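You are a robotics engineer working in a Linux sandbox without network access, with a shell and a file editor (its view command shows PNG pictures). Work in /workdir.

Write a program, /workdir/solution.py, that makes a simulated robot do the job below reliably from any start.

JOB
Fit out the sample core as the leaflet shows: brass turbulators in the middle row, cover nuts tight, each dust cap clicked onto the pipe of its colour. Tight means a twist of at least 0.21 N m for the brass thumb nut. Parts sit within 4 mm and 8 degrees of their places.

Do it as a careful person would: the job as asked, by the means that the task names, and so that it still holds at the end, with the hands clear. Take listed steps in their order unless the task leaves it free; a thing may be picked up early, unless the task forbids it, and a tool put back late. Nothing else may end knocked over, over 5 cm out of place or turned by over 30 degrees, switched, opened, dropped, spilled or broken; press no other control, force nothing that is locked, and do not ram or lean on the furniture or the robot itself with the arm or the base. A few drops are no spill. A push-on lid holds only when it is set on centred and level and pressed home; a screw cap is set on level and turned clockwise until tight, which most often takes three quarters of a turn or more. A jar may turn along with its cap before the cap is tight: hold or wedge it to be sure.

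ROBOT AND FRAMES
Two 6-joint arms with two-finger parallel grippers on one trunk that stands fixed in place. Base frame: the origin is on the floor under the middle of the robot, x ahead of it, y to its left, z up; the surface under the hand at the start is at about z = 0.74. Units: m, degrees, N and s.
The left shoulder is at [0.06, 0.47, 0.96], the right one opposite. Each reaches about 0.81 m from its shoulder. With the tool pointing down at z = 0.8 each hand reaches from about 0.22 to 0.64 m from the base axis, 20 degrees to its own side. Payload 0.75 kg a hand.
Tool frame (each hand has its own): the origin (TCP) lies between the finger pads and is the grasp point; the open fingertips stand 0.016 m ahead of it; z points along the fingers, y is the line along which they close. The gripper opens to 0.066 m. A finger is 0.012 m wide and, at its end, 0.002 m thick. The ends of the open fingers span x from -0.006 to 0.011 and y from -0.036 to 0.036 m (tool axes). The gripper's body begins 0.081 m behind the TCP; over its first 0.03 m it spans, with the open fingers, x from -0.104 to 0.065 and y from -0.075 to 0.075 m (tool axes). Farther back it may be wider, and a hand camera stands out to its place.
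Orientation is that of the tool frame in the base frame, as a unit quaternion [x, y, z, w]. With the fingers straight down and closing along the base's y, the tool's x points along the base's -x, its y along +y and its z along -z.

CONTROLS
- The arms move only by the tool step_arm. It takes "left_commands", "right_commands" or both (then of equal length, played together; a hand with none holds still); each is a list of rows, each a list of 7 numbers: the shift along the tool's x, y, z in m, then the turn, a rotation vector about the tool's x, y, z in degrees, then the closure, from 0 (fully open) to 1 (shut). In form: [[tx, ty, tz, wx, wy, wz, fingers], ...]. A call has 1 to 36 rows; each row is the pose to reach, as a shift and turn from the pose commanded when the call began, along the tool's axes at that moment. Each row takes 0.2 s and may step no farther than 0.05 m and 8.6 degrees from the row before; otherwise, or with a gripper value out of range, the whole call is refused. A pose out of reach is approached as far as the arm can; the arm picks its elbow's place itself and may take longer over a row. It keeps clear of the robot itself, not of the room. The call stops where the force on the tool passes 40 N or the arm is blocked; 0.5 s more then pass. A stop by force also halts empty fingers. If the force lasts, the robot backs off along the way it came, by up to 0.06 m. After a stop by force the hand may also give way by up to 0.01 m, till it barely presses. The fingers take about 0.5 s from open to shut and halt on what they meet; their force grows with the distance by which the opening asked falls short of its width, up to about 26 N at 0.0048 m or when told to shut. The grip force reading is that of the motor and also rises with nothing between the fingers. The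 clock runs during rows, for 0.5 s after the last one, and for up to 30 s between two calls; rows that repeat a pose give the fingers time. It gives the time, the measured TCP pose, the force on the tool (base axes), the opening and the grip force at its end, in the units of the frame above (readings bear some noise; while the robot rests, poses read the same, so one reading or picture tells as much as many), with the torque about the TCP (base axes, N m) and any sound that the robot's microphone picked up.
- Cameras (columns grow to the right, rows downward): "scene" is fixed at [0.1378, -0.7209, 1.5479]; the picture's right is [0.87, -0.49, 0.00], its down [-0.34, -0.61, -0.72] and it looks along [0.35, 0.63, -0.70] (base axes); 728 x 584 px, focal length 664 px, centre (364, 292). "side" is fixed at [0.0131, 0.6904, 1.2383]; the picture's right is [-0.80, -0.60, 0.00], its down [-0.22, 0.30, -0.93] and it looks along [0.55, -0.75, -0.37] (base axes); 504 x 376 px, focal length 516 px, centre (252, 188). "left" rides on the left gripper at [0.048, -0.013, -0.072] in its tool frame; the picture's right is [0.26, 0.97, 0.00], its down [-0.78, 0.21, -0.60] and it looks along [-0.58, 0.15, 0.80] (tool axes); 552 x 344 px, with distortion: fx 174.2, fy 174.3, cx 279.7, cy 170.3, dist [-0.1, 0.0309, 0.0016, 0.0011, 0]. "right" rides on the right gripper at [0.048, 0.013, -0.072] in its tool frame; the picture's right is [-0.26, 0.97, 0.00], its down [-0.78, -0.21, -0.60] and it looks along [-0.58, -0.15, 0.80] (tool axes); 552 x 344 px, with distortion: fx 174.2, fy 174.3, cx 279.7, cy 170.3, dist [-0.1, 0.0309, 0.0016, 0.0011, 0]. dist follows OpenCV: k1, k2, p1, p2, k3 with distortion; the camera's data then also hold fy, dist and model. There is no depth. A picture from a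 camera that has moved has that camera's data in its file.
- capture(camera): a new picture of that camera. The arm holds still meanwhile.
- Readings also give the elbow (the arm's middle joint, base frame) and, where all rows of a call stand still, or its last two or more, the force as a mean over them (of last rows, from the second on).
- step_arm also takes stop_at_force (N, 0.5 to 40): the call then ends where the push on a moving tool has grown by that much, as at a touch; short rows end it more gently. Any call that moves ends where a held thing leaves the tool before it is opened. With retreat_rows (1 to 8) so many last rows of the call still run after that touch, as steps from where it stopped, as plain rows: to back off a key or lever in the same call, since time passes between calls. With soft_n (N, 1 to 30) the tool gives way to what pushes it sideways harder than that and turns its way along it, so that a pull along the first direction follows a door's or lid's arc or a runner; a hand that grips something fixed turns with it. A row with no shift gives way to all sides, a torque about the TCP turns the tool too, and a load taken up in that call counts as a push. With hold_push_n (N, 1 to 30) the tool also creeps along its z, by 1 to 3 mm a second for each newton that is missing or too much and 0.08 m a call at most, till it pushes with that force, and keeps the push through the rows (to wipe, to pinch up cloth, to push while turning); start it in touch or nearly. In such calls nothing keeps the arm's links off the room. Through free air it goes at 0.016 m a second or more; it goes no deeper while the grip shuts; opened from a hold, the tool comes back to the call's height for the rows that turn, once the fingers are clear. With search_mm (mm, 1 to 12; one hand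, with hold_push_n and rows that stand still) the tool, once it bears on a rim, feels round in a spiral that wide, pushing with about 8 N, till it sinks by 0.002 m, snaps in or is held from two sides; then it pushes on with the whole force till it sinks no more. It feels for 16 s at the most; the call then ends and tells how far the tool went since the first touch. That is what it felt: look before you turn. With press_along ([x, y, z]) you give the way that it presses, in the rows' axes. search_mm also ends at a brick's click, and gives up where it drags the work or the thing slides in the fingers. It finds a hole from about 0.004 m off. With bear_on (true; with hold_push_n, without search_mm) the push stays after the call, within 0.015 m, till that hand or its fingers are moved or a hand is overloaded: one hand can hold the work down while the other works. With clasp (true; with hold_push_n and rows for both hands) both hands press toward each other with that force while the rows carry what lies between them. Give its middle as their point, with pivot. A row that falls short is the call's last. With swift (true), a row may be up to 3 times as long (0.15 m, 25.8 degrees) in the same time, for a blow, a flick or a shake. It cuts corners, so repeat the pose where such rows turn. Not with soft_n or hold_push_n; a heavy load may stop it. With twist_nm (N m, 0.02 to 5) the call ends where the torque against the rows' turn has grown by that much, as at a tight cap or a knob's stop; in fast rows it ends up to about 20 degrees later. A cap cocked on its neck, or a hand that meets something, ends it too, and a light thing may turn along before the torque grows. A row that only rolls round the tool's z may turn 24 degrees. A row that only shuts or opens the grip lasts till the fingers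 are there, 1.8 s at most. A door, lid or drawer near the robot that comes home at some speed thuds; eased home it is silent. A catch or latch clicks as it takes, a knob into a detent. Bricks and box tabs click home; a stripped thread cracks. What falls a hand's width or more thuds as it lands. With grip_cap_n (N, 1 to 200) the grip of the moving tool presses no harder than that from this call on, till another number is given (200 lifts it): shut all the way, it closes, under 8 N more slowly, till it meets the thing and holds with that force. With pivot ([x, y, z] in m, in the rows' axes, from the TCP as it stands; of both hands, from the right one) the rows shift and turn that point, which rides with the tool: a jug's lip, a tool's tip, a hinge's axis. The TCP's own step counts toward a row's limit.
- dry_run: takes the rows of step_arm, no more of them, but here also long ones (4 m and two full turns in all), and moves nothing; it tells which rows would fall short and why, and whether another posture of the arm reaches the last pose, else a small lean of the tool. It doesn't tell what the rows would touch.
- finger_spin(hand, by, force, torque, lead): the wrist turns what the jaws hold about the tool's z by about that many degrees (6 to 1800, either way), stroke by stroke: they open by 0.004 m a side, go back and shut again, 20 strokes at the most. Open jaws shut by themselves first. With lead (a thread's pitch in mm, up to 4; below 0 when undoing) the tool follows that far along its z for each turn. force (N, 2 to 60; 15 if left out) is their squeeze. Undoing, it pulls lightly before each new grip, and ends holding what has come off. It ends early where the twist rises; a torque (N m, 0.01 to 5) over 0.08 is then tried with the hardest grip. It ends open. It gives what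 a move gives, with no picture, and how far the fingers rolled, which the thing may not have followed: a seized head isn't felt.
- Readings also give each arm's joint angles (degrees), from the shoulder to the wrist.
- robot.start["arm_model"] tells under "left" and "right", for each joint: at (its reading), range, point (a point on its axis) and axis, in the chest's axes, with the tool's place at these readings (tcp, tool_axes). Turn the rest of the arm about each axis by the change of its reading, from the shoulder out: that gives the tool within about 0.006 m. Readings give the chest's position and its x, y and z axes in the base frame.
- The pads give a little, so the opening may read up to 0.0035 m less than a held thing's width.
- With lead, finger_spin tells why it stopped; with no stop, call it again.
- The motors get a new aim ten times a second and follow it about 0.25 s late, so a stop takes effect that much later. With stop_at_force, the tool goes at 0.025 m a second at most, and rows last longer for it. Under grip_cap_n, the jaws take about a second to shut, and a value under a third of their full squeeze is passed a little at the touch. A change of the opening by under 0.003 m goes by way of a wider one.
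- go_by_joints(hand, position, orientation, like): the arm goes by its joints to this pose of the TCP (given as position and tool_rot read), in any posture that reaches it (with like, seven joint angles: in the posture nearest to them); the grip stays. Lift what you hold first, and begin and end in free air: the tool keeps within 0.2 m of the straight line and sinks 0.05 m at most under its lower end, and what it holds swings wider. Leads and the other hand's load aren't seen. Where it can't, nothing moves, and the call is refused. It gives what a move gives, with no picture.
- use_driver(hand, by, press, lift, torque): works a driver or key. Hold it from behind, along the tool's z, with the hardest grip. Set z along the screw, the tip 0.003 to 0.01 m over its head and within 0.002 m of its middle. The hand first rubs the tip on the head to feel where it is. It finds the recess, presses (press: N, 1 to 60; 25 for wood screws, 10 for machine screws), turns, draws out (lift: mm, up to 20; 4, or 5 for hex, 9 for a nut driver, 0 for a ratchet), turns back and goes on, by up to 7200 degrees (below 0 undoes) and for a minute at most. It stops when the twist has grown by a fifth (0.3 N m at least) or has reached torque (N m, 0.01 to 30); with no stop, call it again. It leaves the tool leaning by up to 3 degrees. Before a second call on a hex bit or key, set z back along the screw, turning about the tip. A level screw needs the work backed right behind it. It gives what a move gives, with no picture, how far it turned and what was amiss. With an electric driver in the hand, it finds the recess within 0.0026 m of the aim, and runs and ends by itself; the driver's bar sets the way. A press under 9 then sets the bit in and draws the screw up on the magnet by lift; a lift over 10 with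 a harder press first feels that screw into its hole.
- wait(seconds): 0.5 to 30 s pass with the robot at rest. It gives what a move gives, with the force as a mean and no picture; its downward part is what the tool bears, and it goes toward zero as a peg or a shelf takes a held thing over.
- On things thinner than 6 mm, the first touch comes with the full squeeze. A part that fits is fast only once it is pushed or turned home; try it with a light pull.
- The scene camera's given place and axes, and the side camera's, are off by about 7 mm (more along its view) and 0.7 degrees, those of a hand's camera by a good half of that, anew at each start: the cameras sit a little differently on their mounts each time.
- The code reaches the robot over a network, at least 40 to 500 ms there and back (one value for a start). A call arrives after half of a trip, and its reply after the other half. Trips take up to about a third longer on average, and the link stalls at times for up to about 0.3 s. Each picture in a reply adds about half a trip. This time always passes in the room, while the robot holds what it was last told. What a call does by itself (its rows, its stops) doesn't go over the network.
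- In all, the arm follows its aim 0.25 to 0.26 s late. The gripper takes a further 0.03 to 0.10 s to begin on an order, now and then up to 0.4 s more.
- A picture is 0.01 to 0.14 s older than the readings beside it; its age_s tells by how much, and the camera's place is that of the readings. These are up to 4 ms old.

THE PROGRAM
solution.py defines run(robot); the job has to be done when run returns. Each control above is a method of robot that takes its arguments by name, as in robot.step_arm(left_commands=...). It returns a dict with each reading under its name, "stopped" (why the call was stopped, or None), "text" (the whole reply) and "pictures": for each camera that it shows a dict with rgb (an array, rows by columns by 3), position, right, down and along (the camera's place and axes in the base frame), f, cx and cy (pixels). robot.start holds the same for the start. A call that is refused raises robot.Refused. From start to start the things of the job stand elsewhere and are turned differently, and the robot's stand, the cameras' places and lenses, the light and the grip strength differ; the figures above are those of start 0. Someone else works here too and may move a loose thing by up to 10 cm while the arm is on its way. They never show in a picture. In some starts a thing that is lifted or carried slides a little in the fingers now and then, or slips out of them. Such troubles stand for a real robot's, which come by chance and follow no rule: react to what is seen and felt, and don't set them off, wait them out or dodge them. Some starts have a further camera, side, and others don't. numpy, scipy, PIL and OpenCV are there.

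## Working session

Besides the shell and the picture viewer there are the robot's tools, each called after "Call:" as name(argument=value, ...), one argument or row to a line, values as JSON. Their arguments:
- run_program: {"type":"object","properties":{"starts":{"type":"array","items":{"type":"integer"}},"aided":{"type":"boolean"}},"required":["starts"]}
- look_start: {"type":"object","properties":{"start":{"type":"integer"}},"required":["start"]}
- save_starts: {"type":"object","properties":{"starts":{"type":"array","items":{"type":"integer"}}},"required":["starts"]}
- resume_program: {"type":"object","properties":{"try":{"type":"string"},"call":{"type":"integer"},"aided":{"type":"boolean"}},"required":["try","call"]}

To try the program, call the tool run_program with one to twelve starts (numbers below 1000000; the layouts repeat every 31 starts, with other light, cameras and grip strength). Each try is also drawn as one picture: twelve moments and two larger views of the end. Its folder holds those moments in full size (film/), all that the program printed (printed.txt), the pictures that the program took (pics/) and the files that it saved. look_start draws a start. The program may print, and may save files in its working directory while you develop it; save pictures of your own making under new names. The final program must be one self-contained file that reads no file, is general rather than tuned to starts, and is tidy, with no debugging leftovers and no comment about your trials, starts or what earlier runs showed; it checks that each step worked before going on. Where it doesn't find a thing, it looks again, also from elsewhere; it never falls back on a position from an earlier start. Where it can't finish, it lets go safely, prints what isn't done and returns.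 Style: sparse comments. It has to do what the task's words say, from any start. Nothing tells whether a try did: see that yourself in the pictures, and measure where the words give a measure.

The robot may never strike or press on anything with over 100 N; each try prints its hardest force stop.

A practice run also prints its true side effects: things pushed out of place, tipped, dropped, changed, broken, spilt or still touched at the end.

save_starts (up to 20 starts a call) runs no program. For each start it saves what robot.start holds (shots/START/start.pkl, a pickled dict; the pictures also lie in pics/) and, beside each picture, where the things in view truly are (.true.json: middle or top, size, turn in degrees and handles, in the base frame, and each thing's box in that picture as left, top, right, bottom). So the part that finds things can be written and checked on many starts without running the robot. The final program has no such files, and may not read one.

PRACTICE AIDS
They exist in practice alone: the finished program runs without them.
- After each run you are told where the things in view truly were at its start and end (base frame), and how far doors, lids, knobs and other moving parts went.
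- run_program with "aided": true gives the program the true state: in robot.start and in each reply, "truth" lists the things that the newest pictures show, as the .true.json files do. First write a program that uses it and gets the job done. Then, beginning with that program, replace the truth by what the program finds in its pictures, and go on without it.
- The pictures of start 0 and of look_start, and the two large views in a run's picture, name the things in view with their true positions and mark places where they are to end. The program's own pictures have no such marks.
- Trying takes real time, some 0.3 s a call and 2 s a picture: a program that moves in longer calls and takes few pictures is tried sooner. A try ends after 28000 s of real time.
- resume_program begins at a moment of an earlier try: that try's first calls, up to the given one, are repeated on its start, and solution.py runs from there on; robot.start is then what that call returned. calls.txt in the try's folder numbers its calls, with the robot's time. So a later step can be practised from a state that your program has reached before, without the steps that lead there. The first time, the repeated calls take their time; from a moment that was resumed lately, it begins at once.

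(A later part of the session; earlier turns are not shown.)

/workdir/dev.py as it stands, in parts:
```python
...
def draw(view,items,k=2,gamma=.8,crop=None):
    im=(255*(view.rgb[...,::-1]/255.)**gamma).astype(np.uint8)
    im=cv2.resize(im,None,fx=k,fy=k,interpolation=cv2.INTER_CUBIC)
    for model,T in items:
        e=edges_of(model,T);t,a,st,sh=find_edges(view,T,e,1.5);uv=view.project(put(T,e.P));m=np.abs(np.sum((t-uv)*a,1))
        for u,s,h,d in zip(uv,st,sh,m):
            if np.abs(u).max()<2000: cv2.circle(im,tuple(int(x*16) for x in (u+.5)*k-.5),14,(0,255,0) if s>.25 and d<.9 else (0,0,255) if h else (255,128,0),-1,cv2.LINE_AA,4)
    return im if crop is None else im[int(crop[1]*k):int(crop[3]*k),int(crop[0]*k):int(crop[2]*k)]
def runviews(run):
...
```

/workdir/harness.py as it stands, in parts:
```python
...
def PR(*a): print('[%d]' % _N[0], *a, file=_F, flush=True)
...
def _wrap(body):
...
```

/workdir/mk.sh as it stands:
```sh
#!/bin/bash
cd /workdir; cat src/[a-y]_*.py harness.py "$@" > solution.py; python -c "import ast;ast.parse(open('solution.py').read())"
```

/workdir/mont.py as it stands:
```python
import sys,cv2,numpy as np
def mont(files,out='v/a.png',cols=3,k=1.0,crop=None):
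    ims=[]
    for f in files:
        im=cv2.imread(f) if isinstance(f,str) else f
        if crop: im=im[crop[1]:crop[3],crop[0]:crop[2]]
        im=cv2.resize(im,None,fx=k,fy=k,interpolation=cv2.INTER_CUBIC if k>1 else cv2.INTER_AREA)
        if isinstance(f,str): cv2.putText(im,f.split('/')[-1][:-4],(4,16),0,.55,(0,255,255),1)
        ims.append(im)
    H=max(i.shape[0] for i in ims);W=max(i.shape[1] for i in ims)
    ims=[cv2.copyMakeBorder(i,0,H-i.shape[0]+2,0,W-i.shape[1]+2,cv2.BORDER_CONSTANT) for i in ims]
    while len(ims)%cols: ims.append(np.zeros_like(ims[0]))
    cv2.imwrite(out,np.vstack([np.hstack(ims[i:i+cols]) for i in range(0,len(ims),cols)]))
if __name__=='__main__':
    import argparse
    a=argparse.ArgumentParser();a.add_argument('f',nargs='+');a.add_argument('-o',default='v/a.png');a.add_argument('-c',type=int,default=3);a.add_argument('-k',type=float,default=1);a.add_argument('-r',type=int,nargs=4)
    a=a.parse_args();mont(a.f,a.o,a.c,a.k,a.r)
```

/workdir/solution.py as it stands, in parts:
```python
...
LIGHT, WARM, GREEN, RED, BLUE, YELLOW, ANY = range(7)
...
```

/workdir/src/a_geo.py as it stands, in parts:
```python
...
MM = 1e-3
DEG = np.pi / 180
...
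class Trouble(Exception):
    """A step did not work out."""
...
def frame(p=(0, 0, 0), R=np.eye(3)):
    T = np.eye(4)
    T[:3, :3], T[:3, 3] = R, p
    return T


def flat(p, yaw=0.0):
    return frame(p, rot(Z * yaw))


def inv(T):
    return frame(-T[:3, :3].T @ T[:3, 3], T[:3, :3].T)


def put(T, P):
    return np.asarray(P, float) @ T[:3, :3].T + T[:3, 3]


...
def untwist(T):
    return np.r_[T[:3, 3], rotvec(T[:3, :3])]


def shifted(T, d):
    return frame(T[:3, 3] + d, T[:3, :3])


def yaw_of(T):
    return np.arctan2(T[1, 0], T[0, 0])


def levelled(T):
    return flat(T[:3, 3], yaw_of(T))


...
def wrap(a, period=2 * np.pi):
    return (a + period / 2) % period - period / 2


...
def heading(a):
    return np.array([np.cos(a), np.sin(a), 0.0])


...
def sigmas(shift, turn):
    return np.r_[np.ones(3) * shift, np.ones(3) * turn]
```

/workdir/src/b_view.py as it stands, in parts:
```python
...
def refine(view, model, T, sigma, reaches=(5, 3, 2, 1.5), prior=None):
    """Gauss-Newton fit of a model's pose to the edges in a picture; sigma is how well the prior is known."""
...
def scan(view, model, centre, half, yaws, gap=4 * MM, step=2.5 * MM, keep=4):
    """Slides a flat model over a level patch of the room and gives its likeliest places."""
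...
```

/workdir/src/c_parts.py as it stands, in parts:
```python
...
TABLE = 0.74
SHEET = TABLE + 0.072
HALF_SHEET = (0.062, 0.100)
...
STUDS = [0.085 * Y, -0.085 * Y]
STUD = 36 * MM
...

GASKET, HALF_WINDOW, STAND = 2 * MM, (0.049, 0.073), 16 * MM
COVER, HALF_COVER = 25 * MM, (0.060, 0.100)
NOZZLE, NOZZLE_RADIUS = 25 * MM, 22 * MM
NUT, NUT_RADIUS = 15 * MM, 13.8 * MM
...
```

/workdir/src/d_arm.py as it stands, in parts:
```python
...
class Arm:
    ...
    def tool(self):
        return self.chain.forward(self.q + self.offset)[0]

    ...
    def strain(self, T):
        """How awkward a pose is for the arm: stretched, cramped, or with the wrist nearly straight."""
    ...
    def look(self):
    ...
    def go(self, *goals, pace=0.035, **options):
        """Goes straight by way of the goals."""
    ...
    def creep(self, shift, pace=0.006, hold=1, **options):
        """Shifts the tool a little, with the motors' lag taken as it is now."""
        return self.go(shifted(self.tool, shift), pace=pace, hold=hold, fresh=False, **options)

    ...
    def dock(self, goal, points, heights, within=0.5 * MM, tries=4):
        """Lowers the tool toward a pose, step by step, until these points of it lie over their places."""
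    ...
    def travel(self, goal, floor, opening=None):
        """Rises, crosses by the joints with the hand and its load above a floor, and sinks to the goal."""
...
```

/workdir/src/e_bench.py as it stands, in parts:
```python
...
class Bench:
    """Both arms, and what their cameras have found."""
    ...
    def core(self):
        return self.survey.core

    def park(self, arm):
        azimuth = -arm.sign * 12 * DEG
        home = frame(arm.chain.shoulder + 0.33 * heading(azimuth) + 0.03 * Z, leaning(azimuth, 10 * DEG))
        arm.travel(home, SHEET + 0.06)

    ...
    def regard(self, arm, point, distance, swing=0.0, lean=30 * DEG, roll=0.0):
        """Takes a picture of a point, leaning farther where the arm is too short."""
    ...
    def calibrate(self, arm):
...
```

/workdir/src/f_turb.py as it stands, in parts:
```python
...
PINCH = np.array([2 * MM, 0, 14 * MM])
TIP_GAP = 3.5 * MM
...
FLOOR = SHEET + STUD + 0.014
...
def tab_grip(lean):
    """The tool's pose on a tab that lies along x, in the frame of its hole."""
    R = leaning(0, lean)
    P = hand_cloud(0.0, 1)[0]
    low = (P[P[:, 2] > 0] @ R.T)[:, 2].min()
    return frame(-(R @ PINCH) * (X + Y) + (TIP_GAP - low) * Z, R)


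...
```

```bash
cd /workdir && python - <<'E'
def sub(f,a,b,n=1):
    s=open(f).read();assert s.count(a)>=1,(f,a);open(f,'w').write(s.replace(a,b,n))
f='src/c_parts.py'
sub(f,"(0.049, 0.073), 16","(0.050, 0.0737), 16")
sub(f,"NOZZLE, NOZZLE_RADIUS = 25","NOZZLE, NOZZLE_RADIUS = 24")
E
cat > src/g_plates.py <<'E'


# ---------------------------------------------------------------- gasket and cover

LYING = np.array([1, 1, 0.3, 0.1, 0.1, 1])


def tip_grip(point, azimuth, lean, depth):
    """The tool's pose with the pads at a point and the fingertips this far below it."""
    return flat(point + (-depth - TIP_GAP) * Z, azimuth) @ tab_grip(lean)


class Plate:
    """A part that goes over the two studs; its frame is in its top face, with the holes on y."""

    def __init__(self, bench):
        self.bench, self.arm = bench, bench.right
        self.T = None

    def fit_lying(self, view, places, doubt=4 * MM):
        fits = [refine(view, self.model, inv(view.pose) @ T, sigmas(doubt, 2 * DEG) * LYING) for T in places]
        fit = max(fits, key=lambda f: f.count)
        return levelled(view.pose @ fit.T) if fit.count > 110 and fit.share > 0.68 else None

    def find(self):
        guess = put(self.bench.core, self.near) * (X + Y) + self.rest * Z if self.T is None else self.T[:3, 3]
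        for shift, distance in ((0, 0.26), (-0.08 * Y, 0.3), (0.08 * Y, 0.3), (-0.08 * X, 0.33), (0.08 * X, 0.33)):
            view = self.bench.regard(self.arm, guess + shift, distance)
            T = self.fit_lying(view, scan(view, self.model, guess, (0.2, 0.2), np.arange(-90, 90, 4) * DEG, keep=3))
            if T is not None:
                T = flat([*T[:2, 3], self.rest], wrap(yaw_of(T), np.pi))
                self.T = T
                return
        raise Trouble("the %s is not in sight" % self.name)

    def plan(self):
        arm, place = self.arm, self.bench.core @ frame(self.seat * Z)
        options = []
        for cost, grip in self.grips():
            poses = self.T @ grip, shifted(place @ grip, (STUD + 0.012) * Z)
            options.append((cost + sum(arm.strain(T) for T in poses) + 0.3 * arm.strain(shifted(poses[0], 0.1 * Z)), grip))
        cost, grip = min(options, key=lambda option: option[0])
        if cost == np.inf:
            raise Trouble("the %s is out of reach" % self.name)
        return grip

    def pick(self):
        """Lifts the part and gives its pose in the tool's frame."""
        arm = self.arm
        for _ in range(4):
            self.find()
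            grip = self.plan()
            arm.travel(shifted(self.T @ grip, 0.05 * Z), FLOOR, self.width + 0.016)
            T = self.fit_lying(arm.look(), [self.T], 2 * MM)
            if T is None:
                continue
            self.T = T
            arm.dock(T @ grip, [PINCH], np.array([30, 16, 6, 0]) * MM, 0.8 * MM, 2)
            arm.grip(0, rows=5)
            held = inv(arm.tool) @ T
            arm.load = put(held, [(i * 0.062, j * 0.1, -self.thick) for i in (-1, 1) for j in (-1, 1)])
            arm.creep(0.05 * Z, pace=0.01)
            return held
        raise Trouble("the %s could not be picked up" % self.name)

    def in_hand(self, view, held):
        T = inv(self.arm.mount) @ held
        fit = refine(view, self.held_model, T, sigmas(2 * MM, 2 * DEG), (6, 4, 3, 2, 1.5))
        return self.arm.mount @ fit.T

    def fit(self):
        arm, bench = self.arm, self.bench
        held = self.pick()
        held = self.in_hand(arm.look(), held)
        over = bench.core @ frame((STUD + self.thick) * Z)
        beside = shifted(over, 0.02 * Z - 0.2 * Y - 0.03 * X)
        arm.travel(beside @ inv(held), SHEET - 0.02)
        arm.go(shifted(over, 0.015 * Z) @ inv(held))
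        held = self.in_hand(arm.look(), held)
        holes = put(held, np.array(STUDS) - self.thick * Z)
        arm.dock(over @ inv(held), holes, np.array([10, 6]) * MM, 0.7 * MM, 2)
        held = self.in_hand(arm.look(), held)
        holes = put(held, np.array(STUDS) - self.thick * Z)
        arm.dock(over @ inv(held), holes, np.array([4, 2]) * MM, 0.4 * MM, 5)
        self.in_hand(arm.look(), held)
        for depth in self.depths:
            arm.go(shifted(over, -depth * Z) @ inv(held), pace=0.004, hold=1, fresh=False)
            self.in_hand(arm.look(), held)
        arm.grip(self.width + 0.008, rows=3)
        arm.load = arm.load[:0]
        arm.go(shifted(arm.tool, 0.05 * Z), pace=0.012)


class Gasket(Plate):
    name, near, rest = "gasket", np.array([-0.09, -0.28, 0]), TABLE + STAND + GASKET
    thick = seat = GASKET
    width = HALF_SHEET[1] - HALF_WINDOW[1]
    model = held_model = staticmethod(gasket_model)
    depths = np.array([5, 12, 22]) * MM

    def grips(self):
        for along in np.array([0, -12, -24, -36]) * MM:
            for lean in np.arange(0, 56, 3) * DEG:
                yield ((along / 0.03) ** 2 + (lean / (40 * DEG)) ** 2,
                       tip_grip(np.array([along, self.width / 2 - HALF_SHEET[1], 0]), 0, lean, 7 * MM))


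class Cover(Plate):
    name, near, rest = "cover", np.array([0.12, -0.28, 0]), TABLE + COVER
    thick, seat = COVER, GASKET + COVER
    width = 2 * NOZZLE_RADIUS
    model = staticmethod(cover_model)
    held_model = staticmethod(functools.partial(cover_model, hue=ANY))
    depths = np.array([5, 12, 22, 33]) * MM

    def grips(self):
        for azimuth in np.arange(-10, 81, 5) * DEG:
            for lean in np.arange(0, 59, 3) * DEG:
                yield (lean / (40 * DEG)) ** 2, tip_grip(5 * MM * heading(azimuth) * np.sin(lean), azimuth, lean, -5 * MM)
E
cat > x12.py <<'E'
_ih=Plate.in_hand
def ih(s,view,held):
    h=_ih(s,view,held);a=s.arm;_LOG[-1].update(held=h,name=s.name)
    f=refine(view,s.held_model,inv(a.mount)@h,sigmas(.1*MM,.1*DEG),(1.5,))
    W=inv(s.bench.core)@a.tool@h
    PR('INHAND',s.name,untwist(inv(held)@h)/sigmas(MM,DEG),f.count,'%.2f'%f.share,'holes',(put(W,np.array(STUDS)-s.thick*Z)-STUDS-STUD*Z).ravel()*1e3,'op %.1f'%(a.opening*1e3));return h
Plate.in_hand=ih
_pl=Plate.plan
def pl(s):
    g=_pl(s);PR('PLAN',s.name,untwist(s.T)/sigmas(MM,DEG),g[:3,3]*1e3,'lean %.0f az %.0f'%(np.degrees(np.arccos(-g[2,2])),np.degrees(np.arctan2(-g[0,1],g[1,1]))));return g
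Plate.plan=pl
def body(robot):
    B=Bench(robot);L,R=B.arms
    B.calibrate(R)
    PR('core',untwist(B.core)/sigmas(MM,DEG))
    for P in(Gasket,Cover):
        P(B).fit();B.regard(R,B.core[:3,3],.22)
    B.park(R)
run=_wrap(body)
E
./mk.sh x12.py
```

```text
(no output)
```

Call:
run_program(
  starts=[0,4],
)

```text
start 0: the program ran to its end; ended at 134 s after 103 calls; force stops 0; side effects: none; picture: runs/021_start0/film.png
truly, at the start (base frame, m): steel turbulator middle [0.429, 0.25, 0.786], turned -86.0 degrees; steel turbulator middle [0.447, 0.172, 0.786], turned -77.0 degrees; steel turbulator middle [0.473, 0.261, 0.786], turned -68.0 degrees; steel turbulator middle [0.483, 0.222, 0.786], turned -86.0 degrees; steel turbulator middle [0.527, 0.232, 0.786], turned -77.0 degrees; steel turbulator middle [0.537, 0.194, 0.786], turned -68.0 degrees; steel turbulator middle [0.563, 0.282, 0.786], turned -86.0 degrees; steel turbulator middle [0.572, 0.243, 0.786], turned -77.0 degrees; brass turbulator middle [0.438, 0.211, 0.786], turned -68.0 degrees; brass turbulator middle [0.492, 0.183, 0.786], turned -86.0 degrees; brass turbulator middle [0.518, 0.271, 0.786], turned -77.0 degrees; header gasket middle [0.502, -0.328, 0.757], turned -75.0 degrees; header cover middle [0.675, -0.349, 0.765], turned -96.0 degrees; brass thumb nut middle [0.377, -0.04, 0.747], turned -120.0 degrees; brass thumb nut middle [0.282, -0.318, 0.747], turned -72.0 degrees; red dust cap middle [0.322, -0.043, 0.748], turned -20.0 degrees
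truly, at the end (base frame, m): steel turbulator middle [0.429, 0.25, 0.786], turned -86.0 degrees; steel turbulator middle [0.447, 0.172, 0.786], turned -77.0 degrees; steel turbulator middle [0.473, 0.261, 0.786], turned -68.0 degrees; steel turbulator middle [0.483, 0.222, 0.786], turned -86.0 degrees; steel turbulator middle [0.527, 0.232, 0.786], turned -77.0 degrees; steel turbulator middle [0.537, 0.194, 0.786], turned -68.0 degrees; steel turbulator middle [0.563, 0.282, 0.786], turned -86.0 degrees; steel turbulator middle [0.572, 0.243, 0.786], turned -77.0 degrees; brass turbulator middle [0.438, 0.211, 0.786], turned -68.0 degrees; brass turbulator middle [0.492, 0.183, 0.786], turned -86.0 degrees; brass turbulator middle [0.518, 0.271, 0.786], turned -77.0 degrees; header gasket middle [0.535, -0.07, 0.813], turned -90.0 degrees; header cover middle [0.536, -0.07, 0.839], turned -90.0 degrees; brass thumb nut middle [0.377, -0.04, 0.747], turned -120.0 degrees; brass thumb nut middle [0.282, -0.318, 0.747], turned -72.0 degrees; red dust cap middle [0.322, -0.043, 0.748], turned -20.0 degrees

start 4: the program ran to its end; ended at 104 s after 77 calls; force stops 0; side effects: hx cover is still touched; picture: runs/021_start4/film.png
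truly, at the start (base frame, m): steel turbulator middle [0.46, 0.24, 0.786], turned -81.0 degrees; steel turbulator middle [0.485, 0.163, 0.786], turned -72.0 degrees; steel turbulator middle [0.504, 0.254, 0.786], turned -63.0 degrees; steel turbulator middle [0.516, 0.215, 0.786], turned -81.0 degrees; steel turbulator middle [0.56, 0.229, 0.786], turned -72.0 degrees; steel turbulator middle [0.572, 0.191, 0.786], turned -63.0 degrees; steel turbulator middle [0.592, 0.282, 0.786], turned -81.0 degrees; steel turbulator middle [0.604, 0.243, 0.786], turned -72.0 degrees; brass turbulator middle [0.472, 0.202, 0.786], turned -63.0 degrees; brass turbulator middle [0.528, 0.177, 0.786], turned -81.0 degrees; brass turbulator middle [0.548, 0.268, 0.786], turned -72.0 degrees; header gasket middle [0.58, -0.245, 0.757], turned -90.0 degrees; header cover middle [0.73, -0.251, 0.765], turned 88.0 degrees; brass thumb nut middle [0.517, 0.02, 0.747], turned -64.0 degrees; brass thumb nut middle [0.346, -0.127, 0.747], turned -67.0 degrees; red dust cap middle [0.516, -0.051, 0.748], turned -87.0 degrees
truly, at the end (base frame, m): steel turbulator middle [0.46, 0.24, 0.786], turned -81.0 degrees; steel turbulator middle [0.485, 0.163, 0.786], turned -72.0 degrees; steel turbulator middle [0.504, 0.254, 0.786], turned -63.0 degrees; steel turbulator middle [0.516, 0.215, 0.786], turned -81.0 degrees; steel turbulator middle [0.56, 0.229, 0.786], turned -72.0 degrees; steel turbulator middle [0.572, 0.191, 0.786], turned -63.0 degrees; steel turbulator middle [0.592, 0.282, 0.786], turned -81.0 degrees; steel turbulator middle [0.604, 0.243, 0.786], turned -72.0 degrees; brass turbulator middle [0.472, 0.202, 0.786], turned -63.0 degrees; brass turbulator middle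 [0.528, 0.177, 0.786], turned -81.0 degrees; brass turbulator middle [0.548, 0.268, 0.786], turned -72.0 degrees; header gasket middle [0.635, 0.029, 0.813], turned -90.0 degrees; header cover middle [0.677, -0.233, 0.771], turned 83.0 degrees; brass thumb nut middle [0.517, 0.02, 0.747], turned -64.0 degrees; brass thumb nut middle [0.346, -0.127, 0.747], turned -67.0 degrees; red dust cap middle [0.516, -0.051, 0.748], turned -87.0 degrees
<run_path>.Trouble: the right arm was stopped on its way
```

```bash
cd /workdir && cat > lg.sh <<'E'
#!/bin/bash
# lg.sh run from to : compact log
awk -v a=${2:-0} -v b=${3:-99999} '{n=substr($1,2)+0} (n>=a&&n<=b)||$1!~/^\[/' runs/$1/log.txt | sed -e 's/  */ /g' -e 's/ M \[[^]]*\]//' -e 's/\[ /[/g' | cut -c1-${4:-230}
E
chmod +x lg.sh; ./lg.sh 021_start0 22 | grep -v ' mv '; echo; ./lg.sh 021_start4 22 | grep -v ' mv '; ./lg.sh 021_start4 62 77
```

```text
[25] core [534.73 -67.83 812.35 0. 0. 0.08]
[27] PLAN gasket [503.72 -325.84 758. 0. 0. 14.64] [-0.95 -86.85 9.31] lean 12 az -0
[37] INHAND gasket [0.13 0.07 0.62 0.28 0.07 -0.19] 75 0.93 holes [-53.43 -260.25 -41.62 -10.69 -254.79 -41.98] op 25.1
[40] INHAND gasket [-0.2 -0.11 0.1 0.05 0.08 0.17] 76 0.94 holes [-1.31 0.32 16.59 -0.88 0.32 15.95] op 25.1
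[45] INHAND gasket [0.15 -0.04 -0.31 0.04 -0.3 -0.02] 80 0.99 holes [-0.05 0.49 3.11 -0.6 0.49 3.14] op 25.1
[53] INHAND gasket [-0.13 0.02 0.36 -0.01 0.27 -0.03] 75 0.93 holes [0.82 0.87 2.65 0.9 0.87 2. ] op 25.1
[55] INHAND gasket [0.02 -0.02 -0.02 0.02 -0.06 -0.02] 75 0.93 holes [-0.16 -0.96 -3. -0.11 -0.96 -2.82] op 25.1
[57] INHAND gasket [0.04 -0.08 -0.14 -0.01 -0.08 -0.02] 72 0.89 holes [1.04 -0.77 -13.6 -0.11 -0.77 -13.13] op 25.1
[59] INHAND gasket [0.02 -0.01 -0.08 -0.08 0.01 -0.09] 72 0.89 holes [-0.15 -0.65 -25.05 -0.2 -0.65 -24.95] op 25.1
[65] PLAN cover [675.91 -346.47 765. 0. 0. -6.15] [-2. -1.15 21.45] lean 27 az 30
[74] INHAND cover [0.59 -0.7 0.25 0.36 -0.71 -0.38] 97 0.75 holes [144.3 -280.37 -71.58 126.21 -279.4 -71.33] op 43.5
[77] INHAND cover [-0.08 -0.16 0.23 0.2 -0.01 0.06] 102 0.78 holes [-1.35 0.05 9.24 -0.59 0.05 9.46] op 43.5
[82] INHAND cover [-0. 0.08 -0.06 -0.08 0.05 -0.03] 102 0.78 holes [-0.49 -0.26 4.56 -0.2 -0.26 5.03] op 43.5
[90] INHAND cover [0.01 0.01 -0.08 -0.05 0.01 -0.01] 97 0.75 holes [-0.57 -0.84 -1.72 -1.2 -0.83 -1.35] op 43.5
[92] INHAND cover [-0.01 -0.04 -0.02 0.02 -0.06 0.01] 103 0.79 holes [1.01 0.79 -0.99 0.92 0.8 -1.66] op 43.5
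[94] INHAND cover [-0.01 -0. -0.04 -0.01 -0.02 0. ] 105 0.81 holes [0.6 0.65 -11.92 1.21 0.66 -12.38] op 43.5
[96] INHAND cover [-0.01 0.11 0.05 -0.03 0.1 -0.03] 102 0.78 holes [-0.52 0.89 -21.81 -0.42 0.89 -21.86] op 43.5
[98] INHAND cover [-0.11 0.02 0.03 0.07 -0.16 -0.07] 96 0.74 holes [0.51 0.03 -32.66 0.53 0.03 -33.35] op 43.5

[25] core [635.44 22.55 813.09 0. 0. -0.54]
[27] PLAN gasket [578.32 -251.22 758. 0. 0. -0.42] [-34.15 -86.85 7. ] lean 54 az -0
[38] INHAND gasket [0.89 -0.41 -0.13 0.01 -0.21 -0.03] 113 0.80 holes [-51.99 -274.37 -42.29 -51.69 -274.37 -42.92] op 24.9
[41] INHAND gasket [0.63 -0.53 -0.06 -0.01 -0.13 0.52] 118 0.83 holes [1.09 4.27 14.38 3.19 4.29 13.56] op 24.9
[46] INHAND gasket [0.55 -0.16 -0.06 0.03 -0. -0.09] 112 0.79 holes [0.91 -0.05 7.99 1.16 -0.05 7.3 ] op 24.9
[54] INHAND gasket [0.45 0.02 -0.02 -0.01 -0.06 -0.02] 113 0.79 holes [0.01 0.25 0.69 0.65 0.25 0.47] op 24.9
[56] INHAND gasket [0.43 0.03 0.01 -0. -0.11 -0.04] 112 0.78 holes [1.15 0.67 -0.08 1.09 0.67 0.13] op 24.9
[58] INHAND gasket [0.26 -0.42 -0.01 0.03 -0.09 0.37] 120 0.85 holes [1.53 -1.1 -12.52 2.65 -1.09 -13.06] op 24.9
[60] INHAND gasket [0.22 0.07 0.11 -0.01 -0.23 0.17] 111 0.78 holes [1.5 -0.64 -17.57 2.38 -0.64 -17.04] op 24.9
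[66] PLAN cover [727.16 -258.68 765. 0. 0. -2.82] [-4.95 -4.15 18.71] lean 57 az 40
[76] INHAND cover [0.42 0.59 0.3 1.91 -3.31 -1.4 ] 95 0.73 holes [89.25 -282.56 -106.99 79.3 -282.26 -107.43] op 43.0
[77] >> step_arm stopped in row 5 (right hand): the arm was blocked; the commanded pose is now the measured one ['stops so far: 1', 'stopped in row 5 (right hand): the arm was blocked; the commanded pose is now the measured one']
[77] Traceback (most recent call last):
 File "solution.py", line 1378, in run
 try: body(_Rb(robot))
 ~~~~^^^^^^^^^^^^
 File "solution.py", line 1400, in body
 P(B).fit();B.regard(R,B.core[:3,3],.22)
 ~~~~~~~~^^
 File "solution.py", line 1294, in fit
 arm.travel(beside @ inv(held), SHEET - 0.02)
 ~~~~~~~~~~^^^^^^^^^^^^^^^^^^^^^^^^^^^^^^^^^^
 File "solution.py", line 799, in travel
 raise Trouble("the %s arm was stopped on its way" % self.side)
<run_path>.Trouble: the right arm was stopped on its way

[62] mv r 7 [595.36 -58.51 887.52] q [48. 51. 57. -54. 45. 76.] lag [0.01 -3.02 -0.88 0. -0.1 -0.35] F [0.3 -1.3 -3. ] op 33.9 0.1 t 81.9 
[63] mv r 9 [569.13 -31.38 942.57] q [41. 45. 50. 2. 48. -3.] lag [-0.25 -2.62 -1.73 -0.2 0.69 -0.04] F [-1.6 -1.5 -4.5] op 33.9 0.0 t 84.3 
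[65] mv r 7 [668.58 -284.71 925.74] q [17. 40. 59. 2. 49. -3.] lag [-0.09 -2.88 -0.2 -0.08 -0.14 0.28] F [3.9 0.6 -2.1] op 33.9 0.1 t 87.6 
[66] PLAN cover [727.16 -258.68 765. 0. 0. -2.82] [-4.95 -4.15 18.71] lean 57 az 40
[67] mv r 11 [724.96 -264.54 836.93] q [11. 54. 65. 74. 21. -89.] lag [-0.04 -0.6 0.05 1.66 -0.2 -1.48] F [-1.9 -0.1 3.2] op 59.9 0.1 t 91.3 
[69] mv r 5 [720.81 -262.52 817.94] q [11. 55. 66. 81. 20. -96.] lag [0.12 -0.42 -0.19 -0.34 0.11 0.34] F [-0.3 -0.8 0.9] op 59.9 0.1 t 93.2 
[70] mv r 4 [720.63 -262.91 801.09] q [11. 57. 65. 81. 21. -96.] lag [-0.11 -0.63 -0.55 0.97 0.14 -1. ] F [-7.8 -0.7 3.5] op 59.9 0.1 t 94.6 
[71] mv r 3 [721.29 -262.11 792.63] q [11. 58. 65. 85. 20. -100.] lag [0.15 -0.64 -0.64 0.29 -0.07 -0.26] F [-7.6 -1.6 4.8] op 59.9 0.0 t 95.9 
[72] mv r 3 [721. -261.63 785.66] q [11. 59. 64. 87. 20. -102.] lag [0.14 -0.69 -0.78 -0.56 -0.2 0.62] F [-7.7 -2.7 3.8] op 59.9 0.0 t 97.1 
[73] mv r 2 [721.38 -261.68 785.59] q [11. 59. 64. 86. 20. -101.] lag [0.12 -0.61 -0.71 -0.15 -0.3 0.29] F [-8.2 -1.3 4.5] op 59.9 0.0 t 98.2 
[74] mv r 5 [721.47 -261.99 785.67] q [11. 59. 64. 85. 20. -101.] lag [0.14 -0.6 -0.67 0.23 -0.28 -0.18] F [-5.9 -2. 4.2] op 43.2 23.8 t 100.0 
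[75] mv r 7 [712.91 -264.99 786.45] q [11. 58. 65. 74. 21. -90.] lag [0.14 -7.14 0.26 0.72 0.24 0.24] F [16.7 2.4 -15. ] op 43.0 24.4 t 102.1 
[76] INHAND cover [0.42 0.59 0.3 1.91 -3.31 -1.4 ] 95 0.73 holes [89.25 -282.56 -106.99 79.3 -282.26 -107.43] op 43.0
[77] >> step_arm stopped in row 5 (right hand): the arm was blocked; the commanded pose is now the measured one ['stops so far: 1', 'stopped in row 5 (right hand): the arm was blocked; the commanded pose is now the measured one']
[77] mv r 8 [672.4 -243.84 792.68] q [15. 51. 74. 64. 19. -78.] lag [0. 0. 0. 0. 0. 0.] F [1.3 0.2 -2.8] op 42.3 22.3 t 103.8 
[77] Traceback (most recent call last):
 File "solution.py", line 1378, in run
 try: body(_Rb(robot))
 ~~~~^^^^^^^^^^^^
 File "solution.py", line 1400, in body
 P(B).fit();B.regard(R,B.core[:3,3],.22)
 ~~~~~~~~^^
 File "solution.py", line 1294, in fit
 arm.travel(beside @ inv(held), SHEET - 0.02)
 ~~~~~~~~~~^^^^^^^^^^^^^^^^^^^^^^^^^^^^^^^^^^
 File "solution.py", line 799, in travel
 raise Trouble("the %s arm was stopped on its way" % self.side)
<run_path>.Trouble: the right arm was stopped on its way
```

```bash
cd /workdir && cat > t36.py <<'E'
from dev import *
out=[]
for run in sys.argv[1:]:
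    L,V=runviews(run)
    for v in V:
        if 'held' in v.log:
            m={'gasket':Gasket,'cover':Cover}[v.log['name']].held_model
            im=draw(v,[(m,inv(v.mount)@v.log['held'])],1.2);cv2.putText(im,str(v.n),(4,16),0,.6,(0,255,255),2);out.append(im)
mont([out[i] for i in eval(os.environ.get('I','range(len(out))'))],cols=2)
E
I='(2,5,7,9,14,17)' python t36.py 021_start0 021_start4
```

```text
(no output)
```

View /workdir/v/a.png

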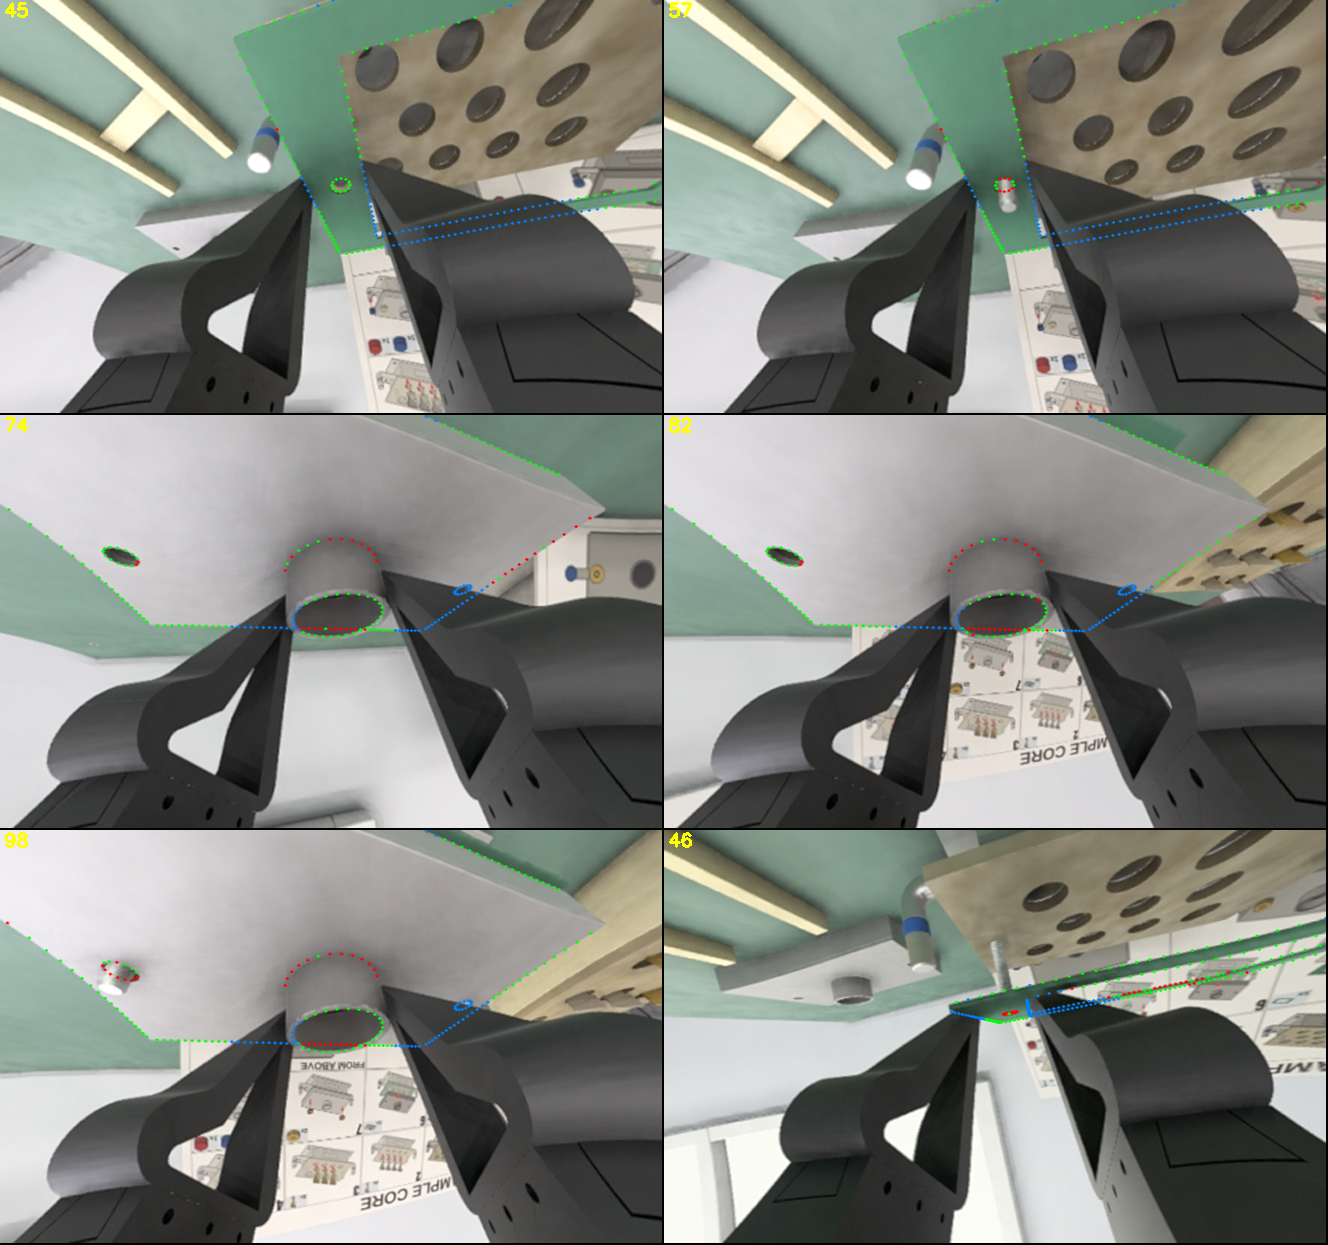

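```bash
cd /workdir && ./lg.sh 021_start0 70 103 | grep -v INHAND; ./lg.sh 021_start4 36 61 | grep -v INHAND
```

```text
[70] mv r 3 [671.81 -348.92 795.13] q [9. 50. 66. 9. 39. -27.] lag [-0.08 -0.51 0.11 0.31 -0.73 -0.2 ] F [-2.3 0. 1.5] op 60.1 0.2 t 95.0 
[71] mv r 3 [673.52 -346.69 789.15] q [9. 51. 66. 10. 38. -28.] lag [-0.13 -0.55 0.08 0.08 -0.49 -0.02] F [-0.5 -0.7 1.8] op 60.1 0.2 t 96.2 
[72] mv r 5 [674.51 -347.5 789.45] q [9. 51. 66. 10. 37. -28.] lag [-0.1 -0.57 0.1 0.29 -0.24 -0.47] F [-4.4 -0.1 4.9] op 43.5 25.9 t 98.1 
[73] mv r 7 [669.69 -347.86 824.73] q [9. 47. 65. 9. 44. -27.] lag [-0.05 -3.94 -0.68 -0.2 -0.35 0.44] F [0.1 0.7 -8.5] op 43.5 26.0 t 100.2 
[75] mv r 9 [503.75 -268.88 908.83] q [23. 15. 103. 5. 36. -17.] lag [0.24 -2.94 -0.26 -0.24 -0.03 0.36] F [8.3 2.1 -5.1] op 43.5 26.3 t 103.0 
[76] mv r 8 [533.01 -68.11 905.57] q [42. 41. 61. -7. 53. 8.] lag [0.19 -1.23 -0.38 -0.5 -0.55 0.56] F [-8.8 -7.9 -4.2] op 43.5 25.3 t 105.2 
[78] mv r 2 [533.39 -68.83 902.44] q [42. 41. 62. -8. 52. 10.] lag [0.08 -3.55 -0.23 0.12 -0.36 -0.3 ] F [9.6 9. -4.2] op 43.5 26.0 t 106.6 
[79] mv r 2 [532.7 -67.34 902.46] q [42. 41. 62. -8. 52. 9.] lag [-0.28 -1.3 -0.22 0.25 -0.43 -0.3 ] F [3.2 3.7 -1.6] op 43.5 25.6 t 107.7 
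[80] mv r 2 [533.51 -68.34 901.67] q [42. 41. 62. -7. 52. 9.] lag [-0.19 -1.31 -0.25 -0.03 -0.47 0.01] F [1. 0.7 -3.1] op 43.5 26.2 t 108.8 
[81] mv r 2 [533.51 -68.34 901.27] q [42. 41. 62. -7. 52. 9.] lag [0.13 -1.29 -0.25 -0.38 -0.55 0.46] F [1.1 1.8 -1.4] op 43.5 26.0 t 109.8 
[83] mv r 2 [534.01 -67.55 900.67] q [42. 41. 62. -8. 52. 9.] lag [0.09 -3.53 -0.23 -0.33 -0.36 0.48] F [4. 4.1 -5.4] op 43.5 26.0 t 111.2 
[84] mv r 2 [534.31 -67.66 900.57] q [42. 41. 62. -8. 51. 9.] lag [0.11 -1.21 -0.15 -0.36 -0.31 0.15] F [-3.6 -3.7 -3.2] op 43.5 25.6 t 112.3 
[85] mv r 2 [534.4 -68.16 900.06] q [42. 41. 62. -8. 51. 9.] lag [0.06 -1.08 -0.18 0.07 -0.22 -0.24] F [-1.8 -0.7 -3.4] op 43.5 25.8 t 113.3 
[86] mv r 2 [532.31 -68.64 897.55] q [42. 41. 62. -8. 52. 9.] lag [-0.23 -1.14 -0.08 0.09 -0.64 -0.29] F [-4.8 -3.4 -3.9] op 43.5 26.3 t 114.4 
[87] mv r 2 [534.11 -68.25 897.47] q [42. 41. 62. -8. 51. 9.] lag [-0.17 -1.26 0.18 -0.16 -0.97 -0.07] F [-1.7 -1.6 -2. ] op 43.5 26.1 t 115.5 
[88] mv r 2 [534.02 -68.77 894.37] q [42. 41. 63. -8. 51. 9.] lag [0.14 -3.48 -0.37 -0.03 -0.27 0.04] F [8.6 6.7 -5.9] op 43.5 25.9 t 116.6 
[89] mv r 2 [532.72 -68.76 894.56] q [42. 41. 63. -8. 51. 9.] lag [0.12 -1.14 -0.95 0.07 -0.42 -0.2 ] F [-5.4 -6.1 -4.2] op 43.5 26.3 t 117.7 
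[91] mv r 2 [534.12 -67.58 895.07] q [42. 41. 63. -8. 50. 9.] lag [0.09 -0.88 -0.24 0.03 -0.72 -0.48] F [-0.4 -0.5 -2.4] op 43.5 26.0 t 119.0 
[93] mv r 4 [533.94 -67.62 884.48] q [42. 42. 64. -8. 49. 9.] lag [0.09 -0.8 -0.49 0.14 -0.12 -0.15] F [0.7 0.5 -2.2] op 43.5 26.0 t 120.7 
[95] mv r 4 [533.45 -67.73 874.88] q [42. 43. 64. -8. 48. 9.] lag [-0.14 -0.85 -0.35 -0.02 -0.2 0.13] F [0.5 0.6 -1.6] op 43.5 26.4 t 122.7 
[97] mv r 4 [534.28 -68.87 863.39] q [42. 43. 65. -8. 46. 9.] lag [0.07 -0.94 -0.2 -0.66 -0.29 0.59] F [1.6 1.4 -0.5] op 43.5 26.3 t 124.5 
[99] mv r 3 [535.47 -68.98 863.08] q [42. 43. 65. -8. 46. 10.] lag [-0.01 -0.99 -0.29 0.06 0.1 0.25] F [3.4 2.9 2.2] op 51.8 0.0 t 126.2 
[100] mv r 7 [535.7 -68.53 911.58] q [42. 40. 61. -8. 52. 9.] lag [-0.01 -2.82 -0.95 0.09 0.3 -0.19] F [-0.8 -1.4 -3.7] op 51.8 0.1 t 128.3 
[101] mv r 5 [488.12 -107.55 945.31] q [40. 24. 85. -1. 42. -6.] lag [-0.15 -2.39 0.09 0.25 -0.26 -0.36] F [7. 5.5 -0.1] op 51.8 0.0 t 130.0 
[103] mv r 8 [384.67 -400.15 992.11] q [12. -10. 115. -1. 65. -6.] lag [-0.22 -1.36 0.04 -0.02 0.12 -0.17] F [4.6 0.9 0.2] op 51.8 0.1 t 133.7 
[36] mv r 5 [544.53 -337.32 764.99] q [22. 38. 119. -144. 32. 161.] lag [-0.21 -0.47 -0.57 -0.12 -0.07 0.3 ] F [-3.7 -1. 3. ] op 24.9 23.8 t 53.9 
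[37] mv r 7 [545.85 -337.69 814.23] q [22. 29. 121. -137. 27. 153.] lag [-0.06 -2.33 0.11 0.65 -0.21 -0.46] F [3.7 2.6 -5.9] op 24.9 23.9 t 56.0 
[39] mv r 6 [568.72 -262.47 872.98] q [31. 27. 107. -94. 23. 112.] lag [0.1 -2.47 -0.67 -0.35 -0.04 0.32] F [0.2 -0.9 -3.6] op 24.9 23.9 t 58.1 
[40] mv r 8 [601.93 -59.18 870.98] q [47. 54. 55. -55. 43. 77.] lag [0.05 -1.78 1.5 -1.27 -0.82 1.36] F [-7.5 -8.6 0.9] op 24.9 24.0 t 60.4 
[42] mv r 2 [599.97 -62.67 867.93] q [47. 53. 57. -56. 43. 79.] lag [0.12 -4.04 1.86 -1.18 -0.61 1.11] F [9.5 8.9 -3.1] op 24.9 24.2 t 61.7 
[43] mv r 2 [598.81 -62.77 862.96] q [47. 53. 58. -57. 43. 80.] lag [0.18 -1.58 1.12 -0.63 -0.07 0.71] F [2.7 4.4 -0.5] op 24.9 24.1 t 62.7 
[44] mv r 2 [597.8 -64.73 861.66] q [47. 53. 58. -57. 43. 80.] lag [0.26 -1.34 0.23 -1.06 -0.13 1.29] F [-6.6 -7.9 -0.1] op 24.9 24.3 t 63.9 
[45] mv r 2 [599.4 -63.17 864.62] q [47. 53. 58. -58. 43. 81.] lag [0.28 -0.95 -0.03 -0.7 -0.18 0.89] F [-1.9 -2.2 1.6] op 24.9 23.8 t 64.9 
[47] mv r 2 [599.1 -62.87 863.51] q [47. 54. 58. -58. 43. 81.] lag [0.3 -0.83 -0.18 -0.11 0.21 0.3 ] F [-4.7 -6.2 2.4] op 24.9 23.9 t 66.2 
[48] mv r 2 [598.41 -62.97 862.83] q [47. 54. 58. -58. 43. 81.] lag [0.27 -0.55 -0.39 0.08 0.11 0.11] F [-2.6 -3.9 1.2] op 24.9 23.8 t 67.3 
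[49] mv r 2 [597.22 -62.79 858.47] q [47. 54. 58. -57. 43. 80.] lag [-0.01 -0.53 -0.57 -0.41 -0.07 0.12] F [-6.2 -5.8 2.3] op 24.9 24.4 t 68.4 
[50] mv r 2 [598.31 -60.89 858.35] q [47. 54. 57. -57. 43. 80.] lag [-0.04 -0.64 -0.27 -0.9 0.07 0.51] F [-2.8 -2.5 1.1] op 24.9 23.7 t 69.5 
[51] mv r 2 [599.11 -62.83 858.67] q [47. 54. 58. -58. 43. 81.] lag [-0.07 -2.96 0.17 -0.17 0.08 -0.13] F [7.3 8.1 -2.3] op 24.9 23.9 t 70.5 
[52] mv r 2 [598.71 -63.18 858.39] q [47. 54. 57. -57. 43. 80.] lag [0. -2.91 0.19 -0.39 -0.15 0.22] F [5.6 6.1 -0.6] op 24.9 23.4 t 71.6 
[53] mv r 2 [598.82 -62.74 858.11] q [47. 54. 58. -58. 43. 81.] lag [0.31 -0.52 -0.08 -0.27 0.11 0.14] F [-2.1 -2.1 3.7] op 24.9 23.6 t 72.6 
[55] mv r 3 [599.11 -62.52 857.87] q [47. 54. 57. -58. 43. 81.] lag [0.25 -0.13 -0.55 0.01 0.05 0.22] F [-4.6 -5.7 4.3] op 24.9 23.5 t 74.1 
[57] mv r 4 [600.14 -63.63 844.38] q [47. 55. 58. -59. 42. 83.] lag [0.16 -0.38 -0. 0.46 0.3 -0.24] F [3.8 3.1 2.7] op 24.9 23.7 t 75.8 
[59] mv r 4 [600.24 -63.84 840.59] q [47. 56. 57. -59. 42. 83.] lag [0.58 -0.07 -0.19 0.08 0.06 0.75] F [1. -4.3 3.7] op 24.9 23.8 t 77.5 
[61] mv r 3 [600.34 -63.94 840.49] q [47. 56. 57. -59. 42. 83.] lag [0.59 -0.07 -0.19 0.09 0.08 0.74] F [-0.2 0.3 0.1] op 33.9 0.1 t 79.6 
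 File "solution.py", line 1378, in run
 try: body(_Rb(robot))
 ~~~~^^^^^^^^^^^^
 File "solution.py", line 1400, in body
 P(B).fit();B.regard(R,B.core[:3,3],.22)
 ~~~~~~~~^^
 File "solution.py", line 1294, in fit
 arm.travel(beside @ inv(held), SHEET - 0.02)
 ~~~~~~~~~~^^^^^^^^^^^^^^^^^^^^^^^^^^^^^^^^^^
 File "solution.py", line 799, in travel
 raise Trouble("the %s arm was stopped on its way" % self.side)
<run_path>.Trouble: the right arm was stopped on its way
```

```bash
cd /workdir && ls runs/021_start4/film runs/021_start4/pics | tail -32; F=$(ls runs/021_start4/film/*.png | tail -3); python mont.py $F $(ls runs/021_start4/pics/*.png | tail -2) -c 2 -k 0.9
```

```text
026_right.json
026_right.png
028_right.json
028_right.png
031_right.json
031_right.png
033_right.json
033_right.png
036_right.json
036_right.png
047_right.json
047_right.png
050_right.json
050_right.png
056_right.json
056_right.png
066_right.json
066_right.png
068_right.json
068_right.png
070_right.json
070_right.png
072_right.json
072_right.png
078_right.json
078_right.png
080_right.json
080_right.png
083_right.json
083_right.png
092_right.json
092_right.png
```

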